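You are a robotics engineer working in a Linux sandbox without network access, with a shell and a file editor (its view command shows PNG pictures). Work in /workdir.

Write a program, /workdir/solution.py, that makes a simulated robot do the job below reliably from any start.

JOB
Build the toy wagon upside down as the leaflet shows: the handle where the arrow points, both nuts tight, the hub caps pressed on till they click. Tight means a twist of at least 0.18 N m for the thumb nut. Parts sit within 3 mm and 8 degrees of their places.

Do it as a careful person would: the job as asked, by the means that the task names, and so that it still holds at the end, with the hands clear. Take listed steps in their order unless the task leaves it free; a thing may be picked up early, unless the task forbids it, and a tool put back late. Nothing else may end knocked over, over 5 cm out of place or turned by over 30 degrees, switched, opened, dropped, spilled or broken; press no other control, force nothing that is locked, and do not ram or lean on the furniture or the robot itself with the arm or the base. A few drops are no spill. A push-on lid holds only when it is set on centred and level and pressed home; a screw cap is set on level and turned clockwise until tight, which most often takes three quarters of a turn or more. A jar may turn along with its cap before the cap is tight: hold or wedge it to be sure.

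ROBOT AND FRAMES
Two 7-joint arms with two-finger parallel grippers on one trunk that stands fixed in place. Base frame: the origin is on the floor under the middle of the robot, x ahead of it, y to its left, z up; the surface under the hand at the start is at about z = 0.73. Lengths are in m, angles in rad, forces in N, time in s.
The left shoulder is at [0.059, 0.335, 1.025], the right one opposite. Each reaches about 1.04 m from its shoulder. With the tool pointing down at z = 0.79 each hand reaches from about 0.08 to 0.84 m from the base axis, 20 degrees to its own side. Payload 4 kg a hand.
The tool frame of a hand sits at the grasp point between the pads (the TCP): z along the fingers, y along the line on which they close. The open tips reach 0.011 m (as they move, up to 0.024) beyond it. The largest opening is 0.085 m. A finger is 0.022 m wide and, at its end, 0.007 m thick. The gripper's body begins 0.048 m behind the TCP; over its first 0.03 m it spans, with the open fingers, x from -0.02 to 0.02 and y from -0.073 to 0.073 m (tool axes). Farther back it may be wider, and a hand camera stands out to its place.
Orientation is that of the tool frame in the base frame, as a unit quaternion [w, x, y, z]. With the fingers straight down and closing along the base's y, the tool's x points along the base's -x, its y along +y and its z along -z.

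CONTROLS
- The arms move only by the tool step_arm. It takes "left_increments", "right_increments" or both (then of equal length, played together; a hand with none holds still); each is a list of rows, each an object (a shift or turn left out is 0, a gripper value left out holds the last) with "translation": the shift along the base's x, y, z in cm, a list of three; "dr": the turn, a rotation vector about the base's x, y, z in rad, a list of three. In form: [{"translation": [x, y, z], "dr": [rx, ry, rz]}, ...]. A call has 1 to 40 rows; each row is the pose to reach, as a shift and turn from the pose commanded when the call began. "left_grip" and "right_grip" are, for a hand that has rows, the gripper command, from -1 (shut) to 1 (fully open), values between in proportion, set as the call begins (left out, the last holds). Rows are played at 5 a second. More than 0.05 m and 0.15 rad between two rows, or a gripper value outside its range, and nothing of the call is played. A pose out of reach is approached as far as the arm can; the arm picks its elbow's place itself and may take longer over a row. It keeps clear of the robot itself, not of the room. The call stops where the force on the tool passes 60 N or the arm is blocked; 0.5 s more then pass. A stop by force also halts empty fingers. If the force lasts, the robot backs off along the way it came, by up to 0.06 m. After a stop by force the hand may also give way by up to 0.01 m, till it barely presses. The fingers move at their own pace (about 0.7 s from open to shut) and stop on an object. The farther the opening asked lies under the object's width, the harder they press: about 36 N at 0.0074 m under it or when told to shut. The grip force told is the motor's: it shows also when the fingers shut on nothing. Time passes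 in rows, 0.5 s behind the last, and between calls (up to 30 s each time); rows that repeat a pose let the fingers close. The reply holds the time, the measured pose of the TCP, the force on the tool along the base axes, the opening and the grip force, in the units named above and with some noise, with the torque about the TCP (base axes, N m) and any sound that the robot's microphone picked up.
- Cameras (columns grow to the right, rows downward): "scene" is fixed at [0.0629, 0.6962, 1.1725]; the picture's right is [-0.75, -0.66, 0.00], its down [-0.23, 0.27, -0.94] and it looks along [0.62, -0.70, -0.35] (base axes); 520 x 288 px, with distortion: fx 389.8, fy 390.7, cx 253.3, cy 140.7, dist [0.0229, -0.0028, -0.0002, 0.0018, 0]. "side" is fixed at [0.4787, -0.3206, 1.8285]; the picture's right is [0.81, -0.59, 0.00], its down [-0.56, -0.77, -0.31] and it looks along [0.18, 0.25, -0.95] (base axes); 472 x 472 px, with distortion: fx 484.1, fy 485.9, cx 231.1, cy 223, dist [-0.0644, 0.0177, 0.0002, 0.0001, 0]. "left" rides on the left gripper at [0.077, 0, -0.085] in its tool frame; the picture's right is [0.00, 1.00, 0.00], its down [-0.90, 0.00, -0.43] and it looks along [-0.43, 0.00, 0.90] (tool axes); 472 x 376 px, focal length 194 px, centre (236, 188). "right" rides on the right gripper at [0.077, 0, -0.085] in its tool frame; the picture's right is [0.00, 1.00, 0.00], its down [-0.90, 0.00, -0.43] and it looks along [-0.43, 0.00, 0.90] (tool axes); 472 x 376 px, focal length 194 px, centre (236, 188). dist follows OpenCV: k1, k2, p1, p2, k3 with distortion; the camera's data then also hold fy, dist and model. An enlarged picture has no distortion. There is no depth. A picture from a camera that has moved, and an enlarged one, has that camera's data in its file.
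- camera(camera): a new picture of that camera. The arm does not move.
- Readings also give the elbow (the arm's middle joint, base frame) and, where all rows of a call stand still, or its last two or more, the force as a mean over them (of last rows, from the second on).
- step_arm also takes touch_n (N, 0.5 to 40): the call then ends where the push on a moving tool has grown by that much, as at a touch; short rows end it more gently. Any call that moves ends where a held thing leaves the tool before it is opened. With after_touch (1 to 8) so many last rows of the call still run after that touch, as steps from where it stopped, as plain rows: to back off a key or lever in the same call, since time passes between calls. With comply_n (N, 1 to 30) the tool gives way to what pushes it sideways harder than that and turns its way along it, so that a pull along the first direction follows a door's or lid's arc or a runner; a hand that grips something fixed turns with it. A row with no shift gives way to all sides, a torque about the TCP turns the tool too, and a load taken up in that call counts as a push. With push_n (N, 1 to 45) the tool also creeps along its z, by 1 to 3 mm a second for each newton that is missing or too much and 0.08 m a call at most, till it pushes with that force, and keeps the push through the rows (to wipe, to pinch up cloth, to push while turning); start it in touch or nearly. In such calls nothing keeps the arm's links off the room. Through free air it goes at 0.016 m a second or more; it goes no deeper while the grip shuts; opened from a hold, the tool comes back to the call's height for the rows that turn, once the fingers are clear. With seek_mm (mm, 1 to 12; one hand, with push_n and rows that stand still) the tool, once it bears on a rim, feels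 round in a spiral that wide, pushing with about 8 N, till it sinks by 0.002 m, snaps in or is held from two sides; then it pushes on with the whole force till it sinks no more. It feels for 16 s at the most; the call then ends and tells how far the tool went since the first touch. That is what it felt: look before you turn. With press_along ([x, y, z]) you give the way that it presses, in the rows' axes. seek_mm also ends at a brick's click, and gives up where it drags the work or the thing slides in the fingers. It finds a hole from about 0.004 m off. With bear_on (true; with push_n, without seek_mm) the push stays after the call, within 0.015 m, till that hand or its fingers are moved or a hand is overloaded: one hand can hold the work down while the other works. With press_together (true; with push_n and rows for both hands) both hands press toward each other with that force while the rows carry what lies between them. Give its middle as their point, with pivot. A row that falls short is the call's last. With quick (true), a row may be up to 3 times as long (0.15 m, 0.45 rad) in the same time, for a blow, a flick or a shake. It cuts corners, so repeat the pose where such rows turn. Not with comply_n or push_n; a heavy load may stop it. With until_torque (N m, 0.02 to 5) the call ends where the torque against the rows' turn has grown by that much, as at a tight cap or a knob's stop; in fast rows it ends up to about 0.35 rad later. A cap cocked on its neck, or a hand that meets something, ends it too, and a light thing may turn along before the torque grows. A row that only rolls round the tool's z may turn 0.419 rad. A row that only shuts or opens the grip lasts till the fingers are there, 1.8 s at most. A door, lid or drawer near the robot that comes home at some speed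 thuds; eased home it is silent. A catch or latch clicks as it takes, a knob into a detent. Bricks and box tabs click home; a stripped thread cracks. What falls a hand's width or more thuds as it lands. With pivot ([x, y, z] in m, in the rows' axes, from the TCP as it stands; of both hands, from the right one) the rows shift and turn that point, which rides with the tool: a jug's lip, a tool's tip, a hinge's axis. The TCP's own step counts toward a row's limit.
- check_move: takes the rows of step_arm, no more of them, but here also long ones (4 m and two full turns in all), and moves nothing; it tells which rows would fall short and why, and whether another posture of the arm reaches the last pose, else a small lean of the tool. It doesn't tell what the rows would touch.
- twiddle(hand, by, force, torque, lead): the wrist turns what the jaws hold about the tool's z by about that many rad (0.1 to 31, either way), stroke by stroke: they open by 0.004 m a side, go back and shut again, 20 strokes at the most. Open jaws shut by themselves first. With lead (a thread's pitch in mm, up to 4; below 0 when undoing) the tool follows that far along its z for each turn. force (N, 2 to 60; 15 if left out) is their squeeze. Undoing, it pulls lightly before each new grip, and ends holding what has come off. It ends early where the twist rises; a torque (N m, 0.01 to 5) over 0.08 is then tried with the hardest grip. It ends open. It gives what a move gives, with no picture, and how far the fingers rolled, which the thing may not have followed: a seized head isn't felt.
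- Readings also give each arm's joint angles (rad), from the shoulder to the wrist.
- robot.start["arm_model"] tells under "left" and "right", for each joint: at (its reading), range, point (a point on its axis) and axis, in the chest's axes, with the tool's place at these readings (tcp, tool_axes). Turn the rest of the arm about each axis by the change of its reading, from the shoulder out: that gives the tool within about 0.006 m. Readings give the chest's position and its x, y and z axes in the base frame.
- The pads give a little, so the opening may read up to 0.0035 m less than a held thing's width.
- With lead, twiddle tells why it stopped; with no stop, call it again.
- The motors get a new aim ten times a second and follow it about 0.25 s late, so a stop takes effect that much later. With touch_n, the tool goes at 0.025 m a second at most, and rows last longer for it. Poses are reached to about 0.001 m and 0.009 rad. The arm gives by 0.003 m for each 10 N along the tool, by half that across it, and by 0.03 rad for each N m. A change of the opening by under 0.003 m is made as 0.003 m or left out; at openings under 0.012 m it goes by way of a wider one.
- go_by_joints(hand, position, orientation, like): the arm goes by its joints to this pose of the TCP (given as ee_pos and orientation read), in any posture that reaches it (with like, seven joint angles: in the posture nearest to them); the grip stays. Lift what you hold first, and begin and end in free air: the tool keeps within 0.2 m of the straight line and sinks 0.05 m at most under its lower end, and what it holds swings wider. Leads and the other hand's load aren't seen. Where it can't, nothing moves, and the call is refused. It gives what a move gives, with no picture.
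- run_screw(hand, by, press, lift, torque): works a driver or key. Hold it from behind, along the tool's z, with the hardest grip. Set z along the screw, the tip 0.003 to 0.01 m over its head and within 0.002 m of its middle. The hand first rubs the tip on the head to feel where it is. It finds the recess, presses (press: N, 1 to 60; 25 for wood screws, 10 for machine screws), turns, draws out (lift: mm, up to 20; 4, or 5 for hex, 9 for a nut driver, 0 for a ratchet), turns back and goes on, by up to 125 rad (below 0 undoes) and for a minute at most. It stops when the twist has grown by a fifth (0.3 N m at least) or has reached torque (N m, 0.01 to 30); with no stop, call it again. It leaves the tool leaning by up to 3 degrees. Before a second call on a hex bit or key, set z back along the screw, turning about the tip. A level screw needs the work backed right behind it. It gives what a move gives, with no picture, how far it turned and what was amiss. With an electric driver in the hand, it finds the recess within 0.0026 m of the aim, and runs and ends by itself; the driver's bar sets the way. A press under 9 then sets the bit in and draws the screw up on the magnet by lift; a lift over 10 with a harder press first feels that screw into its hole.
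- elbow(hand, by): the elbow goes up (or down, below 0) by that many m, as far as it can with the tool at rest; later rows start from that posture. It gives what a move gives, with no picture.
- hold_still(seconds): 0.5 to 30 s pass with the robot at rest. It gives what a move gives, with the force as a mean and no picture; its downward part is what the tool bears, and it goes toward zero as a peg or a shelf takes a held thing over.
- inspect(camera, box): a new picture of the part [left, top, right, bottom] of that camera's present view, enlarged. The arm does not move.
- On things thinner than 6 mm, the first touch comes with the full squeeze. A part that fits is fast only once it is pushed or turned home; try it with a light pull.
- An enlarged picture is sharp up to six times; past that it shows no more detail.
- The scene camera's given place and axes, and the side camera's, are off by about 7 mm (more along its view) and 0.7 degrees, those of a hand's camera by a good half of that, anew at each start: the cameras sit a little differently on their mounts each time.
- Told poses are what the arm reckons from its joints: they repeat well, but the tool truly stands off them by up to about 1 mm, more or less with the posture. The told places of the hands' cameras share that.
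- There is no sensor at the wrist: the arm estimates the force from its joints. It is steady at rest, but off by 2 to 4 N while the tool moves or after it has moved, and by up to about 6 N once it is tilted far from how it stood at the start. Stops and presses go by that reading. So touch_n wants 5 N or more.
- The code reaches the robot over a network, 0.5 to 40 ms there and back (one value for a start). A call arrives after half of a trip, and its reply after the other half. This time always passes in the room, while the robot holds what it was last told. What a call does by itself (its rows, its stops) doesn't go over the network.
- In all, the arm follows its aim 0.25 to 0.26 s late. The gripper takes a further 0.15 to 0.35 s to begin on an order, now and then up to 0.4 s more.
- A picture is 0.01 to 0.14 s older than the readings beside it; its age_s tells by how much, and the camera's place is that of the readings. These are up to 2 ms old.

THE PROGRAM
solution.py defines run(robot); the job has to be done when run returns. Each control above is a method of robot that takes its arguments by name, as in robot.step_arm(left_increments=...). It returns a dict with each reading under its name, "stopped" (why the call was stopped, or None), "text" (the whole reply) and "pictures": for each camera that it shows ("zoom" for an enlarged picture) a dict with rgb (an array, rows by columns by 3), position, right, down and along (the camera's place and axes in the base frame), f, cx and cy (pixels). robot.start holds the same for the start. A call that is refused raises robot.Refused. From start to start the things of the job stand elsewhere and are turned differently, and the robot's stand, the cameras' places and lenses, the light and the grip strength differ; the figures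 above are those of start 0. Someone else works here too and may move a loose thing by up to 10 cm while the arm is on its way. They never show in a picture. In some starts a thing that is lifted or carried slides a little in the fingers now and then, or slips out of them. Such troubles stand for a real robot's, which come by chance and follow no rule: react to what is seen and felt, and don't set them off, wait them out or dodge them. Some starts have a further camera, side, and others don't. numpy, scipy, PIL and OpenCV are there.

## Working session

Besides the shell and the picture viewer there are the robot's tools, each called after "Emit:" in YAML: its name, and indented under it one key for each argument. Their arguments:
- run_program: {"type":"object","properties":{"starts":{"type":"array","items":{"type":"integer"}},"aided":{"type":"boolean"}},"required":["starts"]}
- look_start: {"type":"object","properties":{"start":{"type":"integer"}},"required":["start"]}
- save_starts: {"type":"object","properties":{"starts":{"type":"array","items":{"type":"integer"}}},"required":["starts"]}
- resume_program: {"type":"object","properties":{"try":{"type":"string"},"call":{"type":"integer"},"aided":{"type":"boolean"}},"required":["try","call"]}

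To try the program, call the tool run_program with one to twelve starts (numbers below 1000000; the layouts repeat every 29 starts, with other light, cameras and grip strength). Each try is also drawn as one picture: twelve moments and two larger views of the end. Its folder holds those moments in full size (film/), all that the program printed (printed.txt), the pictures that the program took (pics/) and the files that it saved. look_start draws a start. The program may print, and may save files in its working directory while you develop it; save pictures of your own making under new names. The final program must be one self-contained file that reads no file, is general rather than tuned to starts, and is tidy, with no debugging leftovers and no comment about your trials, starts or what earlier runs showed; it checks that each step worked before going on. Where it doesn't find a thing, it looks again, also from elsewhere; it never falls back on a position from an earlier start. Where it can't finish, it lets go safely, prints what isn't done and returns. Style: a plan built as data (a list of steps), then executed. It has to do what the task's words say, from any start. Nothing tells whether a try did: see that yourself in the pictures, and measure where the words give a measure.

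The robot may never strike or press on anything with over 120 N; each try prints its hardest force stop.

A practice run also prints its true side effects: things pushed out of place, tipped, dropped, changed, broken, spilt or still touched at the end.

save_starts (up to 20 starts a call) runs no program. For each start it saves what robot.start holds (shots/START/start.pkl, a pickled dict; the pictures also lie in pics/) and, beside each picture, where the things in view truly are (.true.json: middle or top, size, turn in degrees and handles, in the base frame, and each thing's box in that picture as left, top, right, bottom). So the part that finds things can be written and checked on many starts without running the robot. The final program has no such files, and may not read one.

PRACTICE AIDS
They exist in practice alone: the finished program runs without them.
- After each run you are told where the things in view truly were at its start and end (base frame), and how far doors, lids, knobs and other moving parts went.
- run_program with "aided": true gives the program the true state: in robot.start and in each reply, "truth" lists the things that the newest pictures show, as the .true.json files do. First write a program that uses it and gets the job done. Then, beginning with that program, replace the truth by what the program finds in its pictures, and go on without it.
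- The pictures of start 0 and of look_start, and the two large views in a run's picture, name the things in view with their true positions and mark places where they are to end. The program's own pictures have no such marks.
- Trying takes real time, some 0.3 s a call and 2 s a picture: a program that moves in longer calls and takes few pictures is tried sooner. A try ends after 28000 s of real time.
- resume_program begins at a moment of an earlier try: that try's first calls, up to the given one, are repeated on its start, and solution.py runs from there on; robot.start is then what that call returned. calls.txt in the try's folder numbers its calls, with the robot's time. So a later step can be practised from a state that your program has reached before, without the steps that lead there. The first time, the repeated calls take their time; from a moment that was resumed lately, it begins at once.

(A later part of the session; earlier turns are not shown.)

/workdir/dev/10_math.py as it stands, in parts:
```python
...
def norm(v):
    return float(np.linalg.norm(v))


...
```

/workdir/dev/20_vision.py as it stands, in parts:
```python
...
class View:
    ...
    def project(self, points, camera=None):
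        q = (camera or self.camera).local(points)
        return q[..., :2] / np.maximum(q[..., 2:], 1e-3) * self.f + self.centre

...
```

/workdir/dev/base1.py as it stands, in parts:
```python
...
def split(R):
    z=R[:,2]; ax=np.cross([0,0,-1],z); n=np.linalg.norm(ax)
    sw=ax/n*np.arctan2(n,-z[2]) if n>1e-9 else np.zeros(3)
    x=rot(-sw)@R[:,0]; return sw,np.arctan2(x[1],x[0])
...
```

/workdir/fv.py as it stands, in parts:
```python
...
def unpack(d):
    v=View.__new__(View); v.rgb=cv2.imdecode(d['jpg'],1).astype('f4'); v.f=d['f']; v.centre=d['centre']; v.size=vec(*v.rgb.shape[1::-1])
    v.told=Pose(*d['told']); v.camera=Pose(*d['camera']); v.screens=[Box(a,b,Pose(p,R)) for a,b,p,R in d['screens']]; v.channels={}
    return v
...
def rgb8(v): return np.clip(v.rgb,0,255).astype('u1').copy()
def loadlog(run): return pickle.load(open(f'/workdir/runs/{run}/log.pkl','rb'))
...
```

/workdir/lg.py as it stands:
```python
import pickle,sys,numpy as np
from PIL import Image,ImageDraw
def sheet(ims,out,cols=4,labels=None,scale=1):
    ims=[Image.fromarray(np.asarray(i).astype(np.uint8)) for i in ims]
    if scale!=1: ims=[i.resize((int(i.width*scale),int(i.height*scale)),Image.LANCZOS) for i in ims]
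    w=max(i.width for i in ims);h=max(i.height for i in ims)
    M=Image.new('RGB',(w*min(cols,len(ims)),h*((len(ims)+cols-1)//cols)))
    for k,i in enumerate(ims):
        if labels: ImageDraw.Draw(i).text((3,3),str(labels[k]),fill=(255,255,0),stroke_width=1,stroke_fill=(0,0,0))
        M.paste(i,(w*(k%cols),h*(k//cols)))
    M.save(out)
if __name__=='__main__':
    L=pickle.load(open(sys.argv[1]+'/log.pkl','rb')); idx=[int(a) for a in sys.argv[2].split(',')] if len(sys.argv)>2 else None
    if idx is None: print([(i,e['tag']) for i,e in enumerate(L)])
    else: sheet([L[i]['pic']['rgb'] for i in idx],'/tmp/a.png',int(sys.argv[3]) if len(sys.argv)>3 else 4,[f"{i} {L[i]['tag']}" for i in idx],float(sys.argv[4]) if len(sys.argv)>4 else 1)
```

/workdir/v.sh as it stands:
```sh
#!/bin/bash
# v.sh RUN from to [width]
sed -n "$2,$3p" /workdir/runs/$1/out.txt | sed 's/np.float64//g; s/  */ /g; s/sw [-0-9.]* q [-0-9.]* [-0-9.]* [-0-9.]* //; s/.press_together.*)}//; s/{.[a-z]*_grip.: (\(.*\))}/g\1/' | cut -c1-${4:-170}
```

View /tmp/a.png

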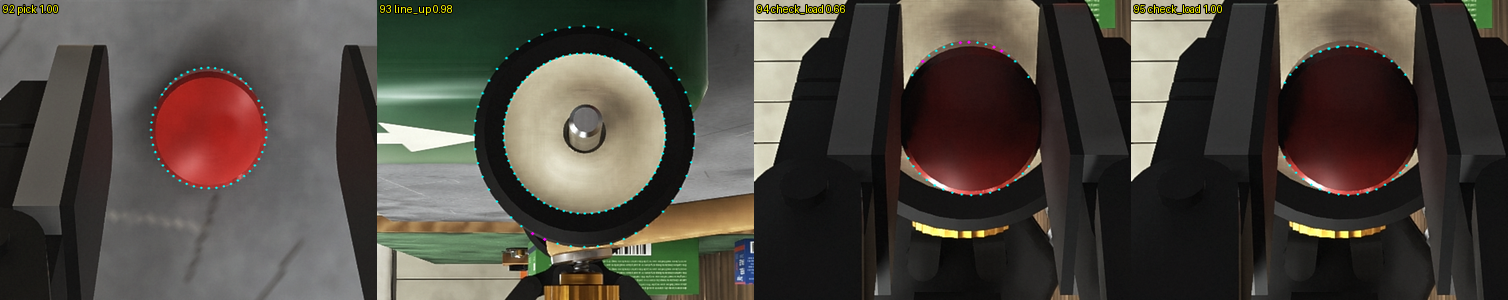

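```bash
cd /workdir && cat > pu.py <<'E'
import glob,re,collections,sys
import numpy as np
np.set_printoptions(precision=1,suppress=True,linewidth=200)
D=collections.defaultdict(list)
pos=lambda x:np.array(re.search(r'\[(.*?)\]',x).group(1).split(),float)
for f in sorted(sum((glob.glob(f'runs/{r}_*/out.txt') for r in sys.argv[1:]),[])):
    L=open(f).read().split('\n'); step=None
    for i,l in enumerate(L):
        if l.startswith('fit_part'): step=l.split(' [')[0].split()[1:]
        if l.startswith('pick'): hold=re.findall(r'\[(.*?)\]',l)[1].split(',')[1]
        if ' push_on ' in l and ' line_up ' in L[i-1]:
            j=i+(' push_on ' in L[i+1] and 'TOUCH' in l); k=step[-1] if len(step)==3 else ' '.join(step)
            sups=[float(re.search(r'sup (\S+)',x).group(1)) for x in L[i-3:i-1]]
            D[k].append((np.linalg.norm(pos(L[j])-pos(L[i-1])),sum('TOUCH' in x for x in L[i:j+1]),f[5:17],i+1,hold,sups))
for k,v in D.items():
    d=np.array([x[0] for x in v]); print(k,len(d),np.percentile(d,[0,5,50,100]),'touches',collections.Counter(x[1] for x in v).most_common(),[(round(x[0],1),*x[1:]) for x in sorted(v)[:2]])
print(collections.Counter(x[4] for x in D['cap'])); print([(round(x[0],1),*x[1:]) for x in D['cap'] if x[4].strip()!='0.78' or x[5][1]>x[5][0]+.22])
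E
python pu.py 022 024 026 029 | sed 's/np.float64//g'
```

```text
rear beam 37 [ 1.2 16.3 49.8 50.9] touches [(0, 34), (2, 3)] [((1.2), 2, '026_start102', 108, ' 0.45', [0.93, 0.94]), ((15.7), 2, '026_start102', 97, ' 0.45', [0.83, 0.94])]
front beam 32 [58.1 60.6 61.5 62.4] touches [(0, 30), (2, 1), (1, 1)] [((58.1), 2, '022_start37/', 143, ' 0.74', [1.0, 1.0]), ((60.5), 0, '024_start60/', 185, ' 0.74', [0.86, 0.84])]
front handle 31 [27.4 28.8 31.5 32.7] touches [(0, 27), (1, 2), (2, 2)] [((27.4), 2, '029_start122', 200, ' 0.65', [0.95, 0.94]), ((27.5), 2, '022_start43/', 222, ' 0.4', [0.37, 0.92])]
rear washer 30 [10.3 10.8 11.8 13.3] touches [(0, 30)] [((10.3), 0, '024_start63/', 358, ' 0.9', [0.62, 0.91]), ((10.8), 0, '022_start48/', 223, ' 0.6', [0.96, 1.0])]
front washer 30 [12.1 12.2 12.8 14.2] touches [(0, 28), (1, 2)] [((12.1), 1, '022_start33/', 253, ' 0.74', [0.88, 0.96]), ((12.2), 0, '022_start40/', 223, ' 0.45', [0.71, 0.75])]
rear nut 30 [ 8.9  9.   9.7 10.4] touches [(2, 11), (1, 11), (0, 8)] [((8.9), 2, '026_start87/', 224, ' 0.0', [1.0, 1.0]), ((8.9), 0, '029_start125', 265, ' 0.0', [1.0, 1.0])]
front nut 25 [ 8.3  8.6  9.7 10.6] touches [(2, 12), (0, 7), (1, 6)] [((8.3), 0, '026_start75/', 304, ' 0.0', [1.0, 1.0]), ((8.5), 2, '026_start72/', 325, ' -0.0', [0.98, 0.91])]
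wheel 101 [10.4 40.3 41.6 43.8] touches [(0, 90), (1, 10), (2, 1)] [((10.4), 2, '026_start87/', 352, ' -0.01', [0.91, 0.91]), ((39.4), 0, '024_start68/', 417, ' 0.0', [0.98, 0.98])]
cap 100 [10.1 18.  19.2 20.7] touches [(0, 90), (1, 8), (2, 2)] [((10.1), 2, '026_start74/', 451, ' 0.78', [0.97, 0.97]), ((17.5), 0, '024_start68/', 631, ' 0.78', [1.0, 1.0])]
Counter({' 0.78': 96, ' 0.5': 2, ' 0.52': 1, ' 0.6': 1})
[((19.0), 0, '022_start47/', 619, ' 0.78', [0.73, 1.0]), ((18.0), 0, '024_start60/', 761, ' 0.52', [0.68, 0.83]), ((19.7), 0, '024_start61/', 661, ' 0.6', [1.0, 1.0]), ((19.8), 0, '026_start87/', 503, ' 0.5', [0.97, 0.78]), ((19.8), 0, '029_start118', 582, ' 0.5', [1.0, 0.97]), ((18.5), 0, '029_start122', 550, ' 0.78', [0.66, 0.97])]
```

```bash
cd /workdir && cat > /tmp/t.py <<'E'
import sys; sys.argv=['x']
exec(open('/workdir/fv.py').read().split("if __name__")[0])
ims=[];lab=[]
for run,p,ks in (('030_start131',(0.68,-0.036,0.809),(-8,-7)),('030_start134',(0.666,0.019,0.775),(-2,-1)),('030_start130',(0.681,0.196,0.741),(-2,-1))):
    S=loadlog(run)['surveys']
    for k in ks:
        v=unpack(S[k]['view']); u=v.project(np.array(p)).astype(int); im=np.pad(rgb8(v),((60,60),(60,60),(0,0)))
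        u=np.clip(u,0,v.size.astype(int)); c=im[u[1]+10:u[1]+110,u[0]:u[0]+120]; ims.append(cv2.resize(c,(480,400),interpolation=cv2.INTER_CUBIC)); lab.append(run+S[k]['arm'])
sheet(ims[::2]+ims[1::2],'/tmp/a.png',3,lab[::2]+lab[1::2],1)
E
python /tmp/t.py; ./v.sh 030_start134 410 450 150 | grep -v '^ #'
```

```text
recover [#435 cpu 144 real 927]
survey [#437 cpu 144 real 932]
 id106 washer NO l s 0.70 sup 0.81/68 at [669.2 16.7 769.9] tilt 0.05
 id107 washer NO r s 0.34 sup 0.71/24 at [508.1 -75.1 775.8] tilt 0.37
 id108 washer NO r s 0.26 sup 0.64/72 at [538.9 43.1 772. ] tilt 0.41
 id109 washer NO r s 0.25 sup 0.58/84 at [ 813. -254.3 737.7] tilt 0.37
 id110 washer NO r s 0.23 sup 0.87/15 at [509.4 -47.1 776.7] tilt 0.37
 id111 washer NO l s 0.22 sup 0.34/74 at [492.4 273.2 730. ] tilt 0.01
 id112 washer NO l s 0.20 sup 0.33/73 at [492.7 312.2 730.1] tilt 0.01
 id113 washer NO l s 0.20 sup 0.23/74 at [493.1 262.6 729.9] tilt 0.00
 ov44 x2 ids 11 bed [574.7 -11.1] 4.7 bias [0.4 0.5 0.1] ODD washer [667.1 18.3 772. ] err 1 tilt 0/15
TROUBLE LIES [((0.504, -0.017, 0.802), 0), ((0.666, 0.019, 0.775), 15)]
review [#456 cpu 151 real 959]
 exam5 front washer on=False sup 0.37 n 139 off [-0.2 -0.1 0.7] [-0.1 -0. 0. ]
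fit_part front washer [#458 cpu 151 real 960]
TROUBLE fit_part no hand can take the washer
recover [#458 cpu 159 real 970]
survey [#458 cpu 159 real 970]
 id117 washer NO l s 0.73 sup 0.78/68 at [669.6 16.9 769.9] tilt 0.05
 id118 washer NO r s 0.37 sup 0.77/26 at [508.3 -77.6 775.5] tilt 0.37
 id119 washer NO r s 0.25 sup 0.95/20 at [511.3 -40.3 769.8] tilt 0.00
 id120 washer NO l s 0.21 sup 0.24/72 at [492.3 273.1 730. ] tilt 0.00
 id121 washer NO r s 0.21 sup 0.35/89 at [ 492.7 -108. 730.8] tilt 0.02
 id122 washer NO r s 0.21 sup 0.25/88 at [ 492.2 -226.5 730.1] tilt 0.00
 id123 washer NO r s 0.21 sup 0.53/73 at [ 808.6 -186.4 734.2] tilt 0.00
 id124 washer NO r s 0.20 sup 0.51/89 at [527.7 36. 775. ] tilt 0.37
 ov48 x2 ids 11 bed [574.9 -11. ] 4.8 bias [0.5 0.6 0.1] ODD washer [667.3 18.2 772. ] err 2 tilt 0/15
review [#477 cpu 166 real 1004]
 exam6 front washer on=False sup 0.35 n 142 off [-0.6 -0.1 0.5] [-0.1 -0.1 -0. ]
fit_part front washer [#479 cpu 167 real 1005]
TROUBLE fit_part no hand can take the washer
```

View /tmp/a.png

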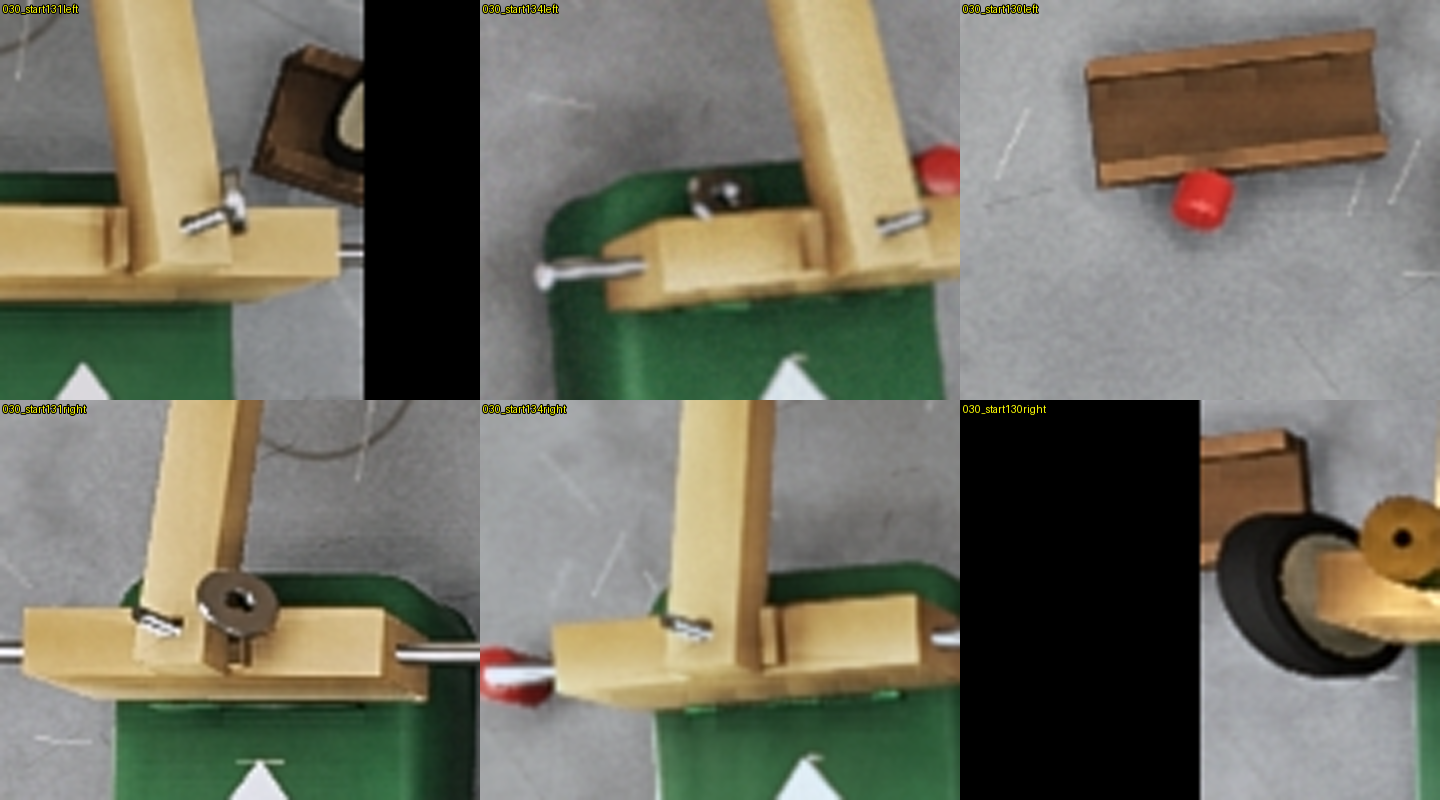

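```bash
cd /workdir && ls && wc -l dev/*.py && cat dev/80_skills.py
```

```text
build.py
dev
dev_bak_027
ed.py
fv.py
lay.py
lf.py
lg.py
li.py
mock.py
mont.py
pics
plan.py
pu.py
refit.py
rf.py
rs.py
rs2.py
runs
sh2.sh
shapefit.py
shots
show.sh
sl.py
so.py
solution.py
st.py
start0
tr.sh
tv.py
v.sh
    99 dev/10_math.py
   257 dev/20_vision.py
   168 dev/30_parts.py
   193 dev/40_arm.py
   155 dev/50_cell.py
   224 dev/60_survey.py
   186 dev/70_planner.py
   467 dev/80_skills.py
   112 dev/90_run.py
    39 dev/base0.py
    61 dev/base1.py
    28 dev/e1.py
    40 dev/e2.py
    26 dev/e3.py
   161 dev/harness.py
    18 dev/x1.py
    16 dev/x2.py
    30 dev/x3.py
    16 dev/x4.py
    38 dev/x5.py
    31 dev/x6.py
    50 dev/x7.py
  2415 total


# ---------------------------------------------------------------- handling parts

# How far a held part may be off, along and about the tool's axes: as gripped, and if it has slid.
GRIPPED = vec(1.5 * MM, 0.7 * MM, 1.5 * MM, 0.006, 0.006, 0.006)
SLID = vec(6 * MM, 0.7 * MM, 6 * MM, 0.02, 0.2, 0.02)
HOVER = 45 * MM
ASIDE = sorted((0.03 * vec(*steps) for steps in product(range(-4, 5), range(-4, 5), range(3))), key=norm)


def sight(cell, arm, thing, spread, reach=4 * MM):
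    """Fits a thing from the nearest place that shows it well, without turning the hand."""
    points, boxes, here = outline_points(thing.kind.edges, thing.pose), cell.neighbours(thing), arm.pose
    cloud = np.concatenate([cell.cloud(), cell.other(arm).cloud])
    best = (cell.in_sight(arm, here, points, boxes) + 0.1, None)
    for shift in ASIDE:
        if best[0] > 1 - 3 * norm(shift):
            break
        tool = here.shifted(shift)
        score = cell.in_sight(arm, tool, points, boxes) - 3 * norm(shift)
        if score > best[0] and arm.ease(tool) > 0 and cell.room(arm, tool, cloud) > 12 * MM:
            best = (score, tool)
    if best[1] is not None:
        cell.travel(arm, best[1])
    return fit_shape([cell.picture(arm, points, reach + 2 * MM, boxes)], thing.kind.edges, thing.pose, spread, reach)


def trusted(fit, kind):
    if fit.support < GOOD_FIT:
        raise Trouble(f'the {kind.name} is not where it was seen')
    return fit.pose


def close_look(cell, transfer):
    """Where the thing to be taken truly lies; if it lies otherwise than it seemed from afar, that is noted."""
    arm, thing, kind = transfer.arm, transfer.thing, transfer.thing.kind
    fit = sight(cell, arm, Thing(kind, transfer.pose), lying_spread(kind, transfer.pose), 8 * MM)
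    cell.things = [other for other in cell.things if other is not thing]
    found = fit.support < 0.8 and thing.seed and identify(cell, Seed(1, arm, thing.middle, thing.pose.yaw), kind)
    if found and (fit.support < GOOD_FIT or max(twin.z @ fit.pose.z for twin in twins(kind, found.pose)) < 0.99):
        cell.things.append(Thing(kind, found.pose, thing.seed))
        raise Trouble(f'the {kind.name} lies otherwise than it seemed')
    cell.misses += [thing] * (fit.support < GOOD_FIT)
    return trusted(fit, kind)


def grasp(cell, transfer):
    """Shuts the fingers on a thing in the planned hold; returns its pose once they have centred it."""
    arm, kind, hold = transfer.arm, transfer.thing.kind, transfer.hold
    arm.grip(min(hold.width + 2 * CLEAR + 8 * MM * (kind is WHEEL), OPEN))
    cell.travel(arm, (transfer.pose * hold.tool).shifted(HOVER * Z))
    pose = close_look(cell, transfer)
    tool = pose * hold.tool
    if norm(arm.pose.p - tool.p - HOVER * Z) > 0.015:
        cell.travel(arm, tool.shifted(HOVER * Z))
    if arm.creep(tool.shifted((HOVER - 5 * MM) * Z), tool.shifted(4 * MM * Z)) or arm.creep(tool.shifted(-hold.sink * pose.z)):
        raise Trouble(f'the fingers met something on the way to the {kind.name}')
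    arm.grip(0)
    if abs(arm.opening - hold.width + 1.5 * MM) > 4 * MM:
        raise Trouble(f'the fingers did not close on the {kind.name}')
    return pose.shifted((arm.pose.p - tool.p) @ arm.pose.y * arm.pose.y)


def pick(cell, transfer):
    arm = transfer.arm
    arm.source = grasp(cell, transfer)
    arm.width = arm.opening
    arm.load = Thing(transfer.thing.kind, arm.pose.inverse() * arm.source)
    arm.move(arm.pose.shifted(20 * MM * Z), 0.05)


def check_load(cell, arm):
    """Looks how the part now sits in the fingers."""
    kind, tool = arm.load.kind, arm.pose
    pose, axes, arm.load = tool * arm.load.pose, arm.load.pose.R, None
    view = cell.picture(arm, outline_points(kind.edges, pose), 7 * MM)
    fit = None
    for spread, reach in ((GRIPPED, 2 * MM), (SLID, 7 * MM)):
        trial = fit_shape([view], kind.edges, pose, own_spread(kind, spread, axes), reach)
        fit = trial if fit is None or trial.support > fit.support + 0.22 else fit
    arm.load = Thing(kind, tool.inverse() * (pose if fit.support < GOOD_FIT else fit.pose))
    if fit.support < GOOD_FIT:
        raise Trouble(f'the {kind.name} sits askew in the fingers')


def let_go(cell, arm, away=Z):
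    """Opens the fingers a little and draws them clear."""
    arm.load = None
    arm.grip(min(arm.opening + 2 * CLEAR + 2 * MM, OPEN))
    arm.move(arm.pose.shifted(35 * MM * away), 0.06)


def set_down(cell, arm, target):
    """Puts the held part on the table."""
    cell.travel(arm, (target * arm.load.pose.inverse()).shifted(25 * MM * Z))
    with suppress(Trouble):
        check_load(cell, arm)
    tool = target * arm.load.pose.inverse()
    arm.creep(tool.shifted(20 * MM * Z), tool, touch=6)
    cell.things.append(Thing(arm.load.kind, target))
    let_go(cell, arm)


def carry_out(cell, transfer):
    pick(cell, transfer)
    set_down(cell, transfer.arm, transfer.target)
    cell.park(transfer.arm)


# ---------------------------------------------------------------- bringing the bed within reach

WORKPLACE = upright(vec(0.598, -0.015, TABLE))


def bed_in_reach(bed, slack=1.0):
    return norm(bed.p - WORKPLACE.p) < 15 * MM * slack and abs(bed.yaw) < 0.1 * slack


def towed(bed, end):
    """The poses that the bed goes through when one bolt is drawn straight to its spot at the workplace."""
    bolt = BOLT_X[end] * X
    start, goal = bed.at(bolt), WORKPLACE.at(bolt)
    trail = -np.sign(bolt[0]) * 0.17 * X   # the point that follows the bolt like a trailer's axle
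    poses = [bed]
    for spot in np.linspace(start, goal, int(norm(goal - start) / 0.01) + 2)[1:]:
        yaw = bearing((spot - poses[-1].at(bolt + trail)) * np.sign(bolt[0]))
        poses.append(upright(spot, yaw) * Pose(-bolt))
    return poses


def tows(bed):
    """The bolts to draw, one after the other, to bring the bed to the workplace, each with the bed's way."""
    found = []
    while not bed_in_reach(bed) and len(found) < 4:
        off = {end: norm(bed.at(x * X) - WORKPLACE.at(x * X)) for end, x in BOLT_X.items()}
        end = 'rear' if off['rear'] > 0.02 and bed.at(BOLT_X['rear'] * X)[0] > 0.54 else max(off, key=off.get)
        found.append((end, towed(bed, end)))
        bed = found[-1][1][-1]
    return found


def slide_bed(cell, end):
    """Draws the bed by one of its bolts to the workplace."""
    bolt, cloud = BOLT_X[end] * X, np.concatenate([thing.cloud for thing in cell.things])
    options = []
    for arm, hold in product(cell.arms, BOLT_HOLDS):
        tools = [hold.tool.shifted(bed.at(bolt)) for bed in (cell.bed, WORKPLACE)]
        ease = min(arm.ease(tool.shifted(h * Z)) for tool in tools for h in (0, 0.07))
        if ease > 0 and min(clearance(tool, 0.03, cloud) for tool in arm.path(*tools, 0.02) + tools) > 10 * MM:
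            options.append((ease - hold.cost - 0.2 * abs(arm.wrist_joints(tools[0])[2]), arm, hold))
    if not options:
        raise Trouble('no hand can take the bed by a bolt')
    _, arm, hold = max(options, key=lambda option: option[0])
    arm.grip(0.03)
    cell.travel(arm, hold.tool.shifted(cell.bed.at(bolt) + 0.06 * Z))
    cell.bed = flat(trusted(sight(cell, arm, Thing(BED, cell.bed), ON_TABLE), BED))
    arm.move(hold.tool.shifted(cell.bed.at(bolt) + 0.06 * Z))
    arm.move(hold.tool.shifted(cell.bed.at(bolt)), 0.06)
    arm.grip(0)
    arm.move(hold.tool.shifted(WORKPLACE.at(bolt)), 0.05)
    cell.bed = towed(cell.bed, end)[-1]
    let_go(cell, arm)
    survey(cell)


def haul(cell, transfer):
    """Slides the partly built wagon over the table."""
    if transfer is None:
        raise Trouble('no hand can move the wagon')
    arm, beam = transfer.arm, grasp(cell, transfer)
    arm.move(transfer.target.shifted((beam.p - transfer.target.p) * Z) * beam.inverse() * arm.pose, 0.04)
    cell.bed = flat(transfer.target * transfer.pose.inverse() * cell.bed)
    let_go(cell, arm)
    survey(cell)


# ---------------------------------------------------------------- fitting parts

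STAND_OFF = 8 * MM     # how far off the wagon a helping hand comes down
TIGHT = 0.3            # N m
DRAG = 3 * MM          # how far the arm gives when a part rubs on its axle
GIVE = 0.8 * MM        # how far a hand's aim lies beyond what it presses sideways, for each newton
WHEEL_SAG = 0.4 * MM   # how far a wheel hangs below the middle of its axle
BEAM_EDGE = 12 * MM * X   # where the handle leaves its beam
SPINNING_HAND = np.concatenate([drum_cloud(0.077, -0.083, 0.024), drum_cloud(0.107, -0.3, -0.083)])
ON_WAGON = vec(3 * MM, 3 * MM, 0.7 * MM, 0.005, 0.005, 0.03)


def landmark(step):
    """The part of the wagon by which a step's part is lined up: its kind, its pose on the bed, and its spread."""
    if step.kind is WHEEL:
        return BEAM, Step(BEAM, step.end).slot, ON_WAGON
    if step.kind is CAP:
        return WHEEL, Step(WHEEL, step.end, step.side).slot, vec(2 * MM, 3 * MM, 2 * MM, 0.03, 0.03, 0.03)
    return BED, Pose(), ON_TABLE


def line_up(cell, arm, step, slot):
    """Brings the held part just before its bolt or axle, and returns where its slot is as this camera sees it."""
    def before(slot, lead=LEAD_IN):
        return slot.shifted((step.travel + lead) * slot.z) * arm.load.pose.inverse()

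    cell.travel(arm, before(cell.bed * slot))
    kind, place, spread = landmark(step)
    pose = trusted(sight(cell, arm, Thing(kind, cell.bed * place), own_spread(kind, spread)), kind)
    if kind is WHEEL:
        off = pose.p + WHEEL_SAG * Z - cell.bed.at(place.p)
        seen = (cell.bed * slot).shifted(off - off @ cell.bed.y * cell.bed.y)
    else:
        seen = pose * place.inverse() * slot
    if norm(arm.pose.p - before(seen).p) > 0.015:
        cell.travel(arm, before(seen))
    check_load(cell, arm)
    arm.creep(before(seen, 6 * MM))
    return seen


def push_on(cell, arm, step, slot, short):
    """Slides the held part along its bolt or axle till it is short of its place by so much."""
    slot = line_up(cell, arm, step, slot)
    tool, way = slot.shifted(short * slot.z) * arm.load.pose.inverse(), step.travel - short
    beyond = DRAG if step.side or step.kind is NUT else 0
    arm.creep(tool.shifted((way + 2 * MM) * slot.z), tool.shifted(-beyond * slot.z), touch=6, step=min(way / 3, 4 * MM))
    left = (arm.pose.p - tool.p) @ slot.z
    if left > min(0.6 * way, 6 * MM):
        arm.move(tool.shifted((way + LEAD_IN) * slot.z), 0.05)
        raise Trouble(f'the {step} stuck {left / MM:.0f} mm short')


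def brace(cell, arm, tools, way, keep_off):
    """Brings an arm's shut fingers just before the wagon, to go on along a way, at the best of some poses."""
    cloud = cell.cloud()

    def score(tool):
        before = tool.shifted(-STAND_OFF * way)
        ease = min(arm.ease(tool), arm.ease(before.shifted(0.04 * Z)))
        room = ease > 0 and min(clearance(before, 0, cloud) / (5 * MM), clearance(tool, 0, keep_off) / (25 * MM), 1)
        return ease + 2 * room if room > 0.3 else -1

    tool = max(tools, key=score)
    if score(tool) < 0:
        raise Trouble(f'the {arm.name} hand has no room to hold the wagon')
    arm.grip(0)
    cell.travel(arm, tool.shifted(-STAND_OFF * way))
    return tool


def hold_down(cell, arm, step):
    """Presses the bed onto the table, away from the nut that the other hand is to turn."""
    away = -np.sign(BOLT_X[step.end])
    tools = [cell.bed * pinch((away * x, arm.side * 42, DECK / MM), lean, 0, heading=heading - arm.side * np.pi / 2).tool
             for x in (30, 10, 96) for lean in (0.8, 0.6, 1.0) for heading in (0, 0.35, -0.35, 0.7, -0.7)]
    tool = brace(cell, arm, tools, -Z, cell.other(arm).pose.at(SPINNING_HAND))
    if not arm.creep(tool.shifted(-12 * MM * Z), touch=6, step=2 * MM):
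        raise Trouble('the fingers did not meet the bed')
    arm.play([arm.pose] * 8, push_n=14, press_along=[0, 0, -1], bear_on=True)


def back_up(cell, arm, end):
    """Stands an arm's shut fingers just beyond its own end of an axle."""
    cap = Step(CAP, end, arm.name)
    length = CAPPED_END + SNAP * (cap not in cell.fast) if cap in cell.fitted else AXLE_END
    spot = vec(BOLT_X[end], arm.side * (length + PAD + 1 * MM), DECK + AXLE_HEIGHT - 12 * MM) / MM
    tool = cell.bed * pinch(spot, 0.0, 0, heading=arm.side * np.pi / 2).tool
    arm.creep(brace(cell, arm, [tool], -arm.side * cell.bed.y, cell.other(arm).cloud))


def oppose(cell, arm, step):
    """Stands the other hand at the far end of a step's axle."""
    if arm.side * arm.pose.p[1] < 0.05:
        cell.travel(arm, arm.park)
    back_up(cell, cell.other(arm), step.end)


def stand_back(cell, arm):
    arm.move(arm.pose.shifted(12 * MM * arm.side * cell.bed.y), 0.05)


def tighten(cell, arm, step):
    """Screws down the nut between the fingers while the other hand keeps the bed from turning along."""
    helper, arm.load = cell.other(arm), None
    hold_down(cell, helper, step)
    for _ in range(5):
        stopped = cell.call('twiddle', hand=arm.name, by=25, torque=TIGHT, lead=PITCH / MM)['stopped']
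        if stopped:
            break
    arm.move(arm.pose.shifted(0.04 * Z))
    arm.play(arm.path(arm.pose, Pose(arm.park.p, arm.pose.R), 0.04))
    arm.straighten()
    helper.play([helper.pose.shifted(k * 0.015 * Z) for k in (1, 2, 3)])
    if 'torque asked' not in str(stopped):
        raise Trouble(f'the {step} did not come tight')
    cell.fast.add(step)


def squeeze(cell, step):
    """With a hand at each end of an axle, presses ever harder till its loose cap clicks."""
    (left, right), clicks = cell.arms, cell.clicks
    for force in (15, 22, 29, 36, 45):
        stopped = cell.call('step_arm', **left.rows([left.pose] * 7), **right.rows([right.pose] * 7), push_n=force,
                            press_together=True, pivot=list((left.pose.p - right.pose.p) / 2))['stopped']
        if stopped or cell.clicks > clicks:
            break
    apart = [t * (GIVE * force + 12 * MM) * cell.bed.y for t in np.linspace(0.1, 1, 10)]
    cell.call('step_arm', **left.rows([left.pose.shifted(d) for d in apart]),
              **right.rows([right.pose.shifted(-d) for d in apart]))
    if cell.clicks == clicks:
        raise Trouble(f'the {step} did not click')
    cell.fast.add(step)


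def lay_on(cell, arm, step, slot):
    push_on(cell, arm, step, slot, step.drop)
    cell.fitted.append(step)
    let_go(cell, arm)


def screw_on(cell, arm, step, slot):
    push_on(cell, arm, step, slot, THREAD)
    cell.fitted.append(step)
    tighten(cell, arm, step)


def slide_on(cell, arm, step, slot):
    oppose(cell, arm, step)
    lay_on(cell, arm, step, slot)
    stand_back(cell, cell.other(arm))


def press_on(cell, arm, step, slot):
    oppose(cell, arm, step)
    clicks = cell.clicks
    push_on(cell, arm, step, slot, SNAP + 1 * MM)
    cell.fitted.append(step)
    let_go(cell, arm, unit(Z + (cell.bed * slot).z))
    if cell.clicks > clicks:
        cell.fast.add(step)
        stand_back(cell, cell.other(arm))
    else:
        back_up(cell, arm, step.end)
        squeeze(cell, step)


SEATING = {BEAM: lay_on, HANDLE: lay_on, WASHER: lay_on, NUT: screw_on, WHEEL: slide_on, CAP: press_on}


def loose(cell, kind):
    parts = [thing for thing in cell.things if thing.kind is kind]
    if not parts:
        raise Trouble(f'no {kind.name} is in sight')
    return parts


def candidates(cell, step):
    """The loose parts that may serve for a step, and the ways to fit them; one that bars these has to go first."""
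    parts = loose(cell, step.kind)
    for part in [None] + parts:
        ways = fittings(cell, step, part)
        if ways:
            return [part] if part else parts, ways
    raise Trouble(f'no hand can reach the place of the {step}')


def relocate(cell, parts, ways):
    """Lays one of some parts where it is better taken; a wagon that hems it in is first slid off it."""
    kind, room = parts[0].kind, wagon_room(cell.bed)
    staging = better_place(cell, parts, ways, room)
    siding = None if staging else next(filter(None, (making_room(cell, part) for part in parts)), None)
    if siding:
        haul(cell, siding)
        staging = better_place(cell, loose(cell, kind), ways, room)
    if staging is None:
        raise Trouble(f'no hand can take the {kind.name}')
    carry_out(cell, staging)
    survey(cell)


def take_part(cell, step):
    """Takes the handiest part for a step, if need be by way of better spots; returns the transfer."""
    for _ in range(4):
        parts, ways = candidates(cell, step)
        steady = [part for part in parts if part.kind.drum is not None or part.pose.z[2] > 0.995]
        transfers = list(filter(None, (direct_transfer(cell, part, ways) for part in steady)))
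        if transfers:
            transfer = max(transfers, key=lambda transfer: transfer.score)
            pick(cell, transfer)
            return transfer
        relocate(cell, parts, ways)
        prepare(cell)
    raise Trouble(f'no hand can take the {step.kind.name} the right way')


def fit_part(cell, step):
    transfer = take_part(cell, step)
    arm, slot = transfer.arm, cell.bed.inverse() * transfer.target
    for last_try in (False, False, True):
        try:
            return SEATING[step.kind](cell, arm, step, slot)
        except Trouble:
            if last_try or not arm.load:
                raise


def mend(cell, step, pose):
    """Finishes a step whose part is on its bolt or axle, but not home."""
    if step.kind is CAP:
        for arm in cell.arms:
            back_up(cell, arm, step.end)
        return squeeze(cell, step)
    cell.fitted.remove(step)
    transfer = direct_transfer(cell, Thing(step.kind, pose), fittings(cell, step))
    cell.fitted.append(step)
    if transfer is None:
        raise Trouble(f'the {step} is not home, and no hand can take it')
    arm = transfer.arm
    if step.side:
        oppose(cell, arm, step)
    held = grasp(cell, transfer)
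    if step.kind is NUT:
        return tighten(cell, arm, step)
    slot = max(twins(step.kind, transfer.target), key=lambda twin: np.trace(twin.R.T @ held.R))
    home = Pose(held.p - ((held.p - slot.p) @ slot.z + DRAG) * slot.z, slot.R)
    arm.creep(home * held.inverse() * arm.pose, touch=6, step=2 * MM)
    let_go(cell, arm)
    if step.side:
        stand_back(cell, cell.other(arm))


def examine(cell, step):
    """Looks for a step's part on the wagon, from several places if it ought to be there; returns its pose, or None."""
    kind, place, expected = step.kind, cell.bed * step.slot, step in cell.fitted
    priors = [place.shifted(out * place.z) for out in np.arange(0, min(step.travel, 0.03), 4 * MM)]
    if kind is HANDLE:   # until its nut is tight it droops over the beam's edge
        priors += [place.turned(droop * place.y, place.at(BEAM_EDGE)) for droop in (0.04, 0.08, 0.12)]
        priors += [priors[-1].shifted(out * Z) for out in np.arange(4, 20, 4) * MM]
    points = np.concatenate([outline_points(kind.edges, prior) for prior in priors])
    spread = own_spread(kind, vec(0.7 * MM, 0.7 * MM, 3 * MM, 0.02, 0.02, 0.1))
    for _ in lookouts(cell):
        views = []
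        for arm in cell.arms:
            if step.side in (None, arm.name):
                views.append(cell.picture(arm, points, 5 * MM, cell.neighbours(Thing(kind, place))))
                views[-1].camera = views[-1].camera.shifted(-arm.bias)
        fit = max((fit_shape(views, kind.edges, prior, spread, 0) for prior in priors),
                  key=lambda fit: fit.support - 10 * norm(fit.pose.p - place.p))
        seen = fit.support > (0.66 if expected else 0.75)
        if seen or not expected:
            break
    for arm in cell.arms:
        cell.park(arm)
    return fit.pose if seen else None


def is_home(cell, step, pose):
    """Whether a part that shows at a pose on the wagon needs nothing more; its nut will bring a washer down."""
    if pose is None or step.kind in (NUT, CAP) and step not in cell.fast:
        return False
    place = cell.bed * step.slot
    turned = step.kind.drum is None and abs(wrap(pose.yaw - place.yaw)) > 0.1
    seat = BEAM_EDGE * (step.kind is HANDLE)
    return step.kind is WASHER or norm(pose.at(seat) - place.at(seat)) < 3 * MM and not turned


def wagon_room(bed):
    """The space that the finished wagon and the hands at its axles need."""
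    return [mm_box((-125, -125, -5), (125, 125, 100)).moved(bed), mm_box((0, -70, -5), (330, 70, 100)).moved(bed)]
```

```bash
cd /workdir && cat dev/90_run.py && cat build.py && cat ed.py
```

```text
# ---------------------------------------------------------------- the job

ATTEMPTS = 7


def clear_way(cell):
    """Moves aside what lies where the bed has to go."""
    sweep = [BED.boxes[0].grown(12 * MM).moved(pose) for _, way in tows(cell.bed) for pose in way]
    room = sweep + wagon_room(WORKPLACE)

    def aside(thing):
        holds = [(arm, hold) for arm, hold in product(cell.arms, HOLDS[thing.kind])
                 if arm.side * thing.middle[1] >= 0 and hold.fits and (hold.sink or hold.cost < 0.1)]
        return staging_transfer(cell, thing, 0, holds, room)

    for _ in range(8):
        in_way = [thing for thing in cell.things if thing.kind in (WASHER, NUT, CAP) and intrudes(thing, room)
                  or thing.kind in (BEAM, HANDLE) and intrudes(thing, sweep)]
        transfer = next(filter(None, map(aside, in_way)), None)
        if transfer is None:
            return
        carry_out(cell, transfer)
        survey(cell)


def prepare(cell):
    """Sees to it that the cameras are calibrated and that the bed is where both hands reach all of it."""
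    for arm in cell.arms:
        if not arm.calibrated:
            calibrate(cell, arm)
            survey(cell)
    for _ in range(4):
        if bed_in_reach(cell.bed, 1.6 if cell.fitted else 1.0):
            return
        clear_way(cell)
        if cell.fitted:
            haul(cell, haulage(cell, WORKPLACE))
        else:
            slide_bed(cell, tows(cell.bed)[0][0])


def recover(cell):
    """Puts back what is held, frees the fingers and parks both arms."""
    for arm in cell.arms:
        if arm.load:
            with suppress(Trouble):
                tool = arm.source * arm.load.pose.inverse()
                cell.travel(arm, tool.shifted(25 * MM * Z))
                arm.creep(tool, touch=6)
        arm.load = None
        with suppress(Trouble):
            if not arm.is_at(arm.park):
                if arm.opening > 2 * MM and arm.reading('gripper_force') > 10:
                    arm.grip(min(arm.opening + 2 * CLEAR, OPEN))
                arm.play([arm.pose.shifted(k * 0.015 * Z) for k in (1, 2, 3)])
    for arm in cell.arms:
        try:
            cell.park(arm)
        except Trouble:
            with suppress(Trouble):
                arm.play(arm.path(arm.pose, Pose(arm.park.p, arm.pose.R), 0.04))
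                arm.straighten()


def review(cell, step):
    """Brings the list of fitted parts in line with what shows of a step's part; returns its pose there, or None."""
    pose = examine(cell, step)
    if (pose is None) == (step in cell.fitted):
        cell.fitted = [other for other in cell.fitted if other != step] + [step] * (pose is not None)
        cell.fast.discard(step)
        survey(cell)
    return pose


def accomplish(cell, step):
    """Does a step and checks it, trying again after any trouble; returns what is amiss in the end, or None."""
    fault = 'it does not sit as it should'
    for attempt in range(ATTEMPTS + 1):
        try:
            if attempt or cell.bed is None:
                survey(cell)
            prepare(cell)
            pose = review(cell, step) if attempt else None
            if is_home(cell, step, pose):
                return None
            if attempt < ATTEMPTS:
                fit_part(cell, step) if pose is None else mend(cell, step, pose)
        except Trouble as trouble:
            fault = str(trouble)
            recover(cell)
    return fault


def confirmed(cell, step):
    """Whether a step is seen to hold at the end; a beam and its washer are hidden by then, under their nut."""
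    with suppress(Trouble):
        return step in cell.fitted and (step.kind in (BEAM, WASHER) or is_home(cell, step, examine(cell, step)))
    return False


def run(robot):
    cell = Cell(robot)
    for step in PLAN:
        fault = accomplish(cell, step)
        if fault:
            print(f'Trouble with the {step}: {fault}.')
        if step not in cell.fitted:
            break
    undone = [str(step) for step in PLAN if not confirmed(cell, step)]
    print(f"Not done: {', '.join(undone)}." if undone else 'The wagon is built.')
"""build.py [final] [truth] [resume=RUN:index] [exp=file]"""
import sys,glob,pickle
a=dict((x.split('=',1)+[1])[:2] for x in sys.argv[1:])
src=''.join(open(f).read() for f in sorted(glob.glob('/workdir/dev/[0-9][0-9]_*.py')))
if 'final' not in a:
    res=None
    if 'resume' in a:
        run,i=a['resume'].split(':'); C=pickle.load(open(f'/workdir/runs/{run}/log.pkl','rb'))['checkpoints']
        res=C[int(i)] if i.lstrip('-').isdigit() else next(c for c in C if c['step']==i.replace('_',' '))
        print('resume',run,'call',res['call'],res['step'])
    src+=f"\n\nRESUME = {res!r}\nTRUTH_SURVEY = {'truth' in a}\nFAST = {'fast' in a}\n"+open('/workdir/dev/harness.py').read()
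    if 'exp' in a: src+=open('/workdir/dev/'+a['exp']).read()
compile(src,'solution.py','exec')
open(a.get('out','/workdir/solution.py'),'w').write(src)
def edit(p,*pairs):
    p='/workdir/dev/'+p; s=open(p).read()
    for a,b in zip(pairs[::2],pairs[1::2]):
        assert s.count(a)==1,(a,s.count(a))
        s=s.replace(a,b)
    open(p,'w').write(s)
def redef(p,name,new):
    """replace top-level def/class name (up to the next top-level statement after two blank lines)"""
    import re
    p='/workdir/dev/'+p; s=open(p).read()
    m=re.search(r'^(def|class) '+name+r'\b',s,re.M); assert m,name
    e=s.find('\n\n\n',m.start()); e=len(s) if e<0 else e
    s=s[:m.start()]+new.strip('\n')+(s[e:] or '\n')
    open(p,'w').write(s)
```

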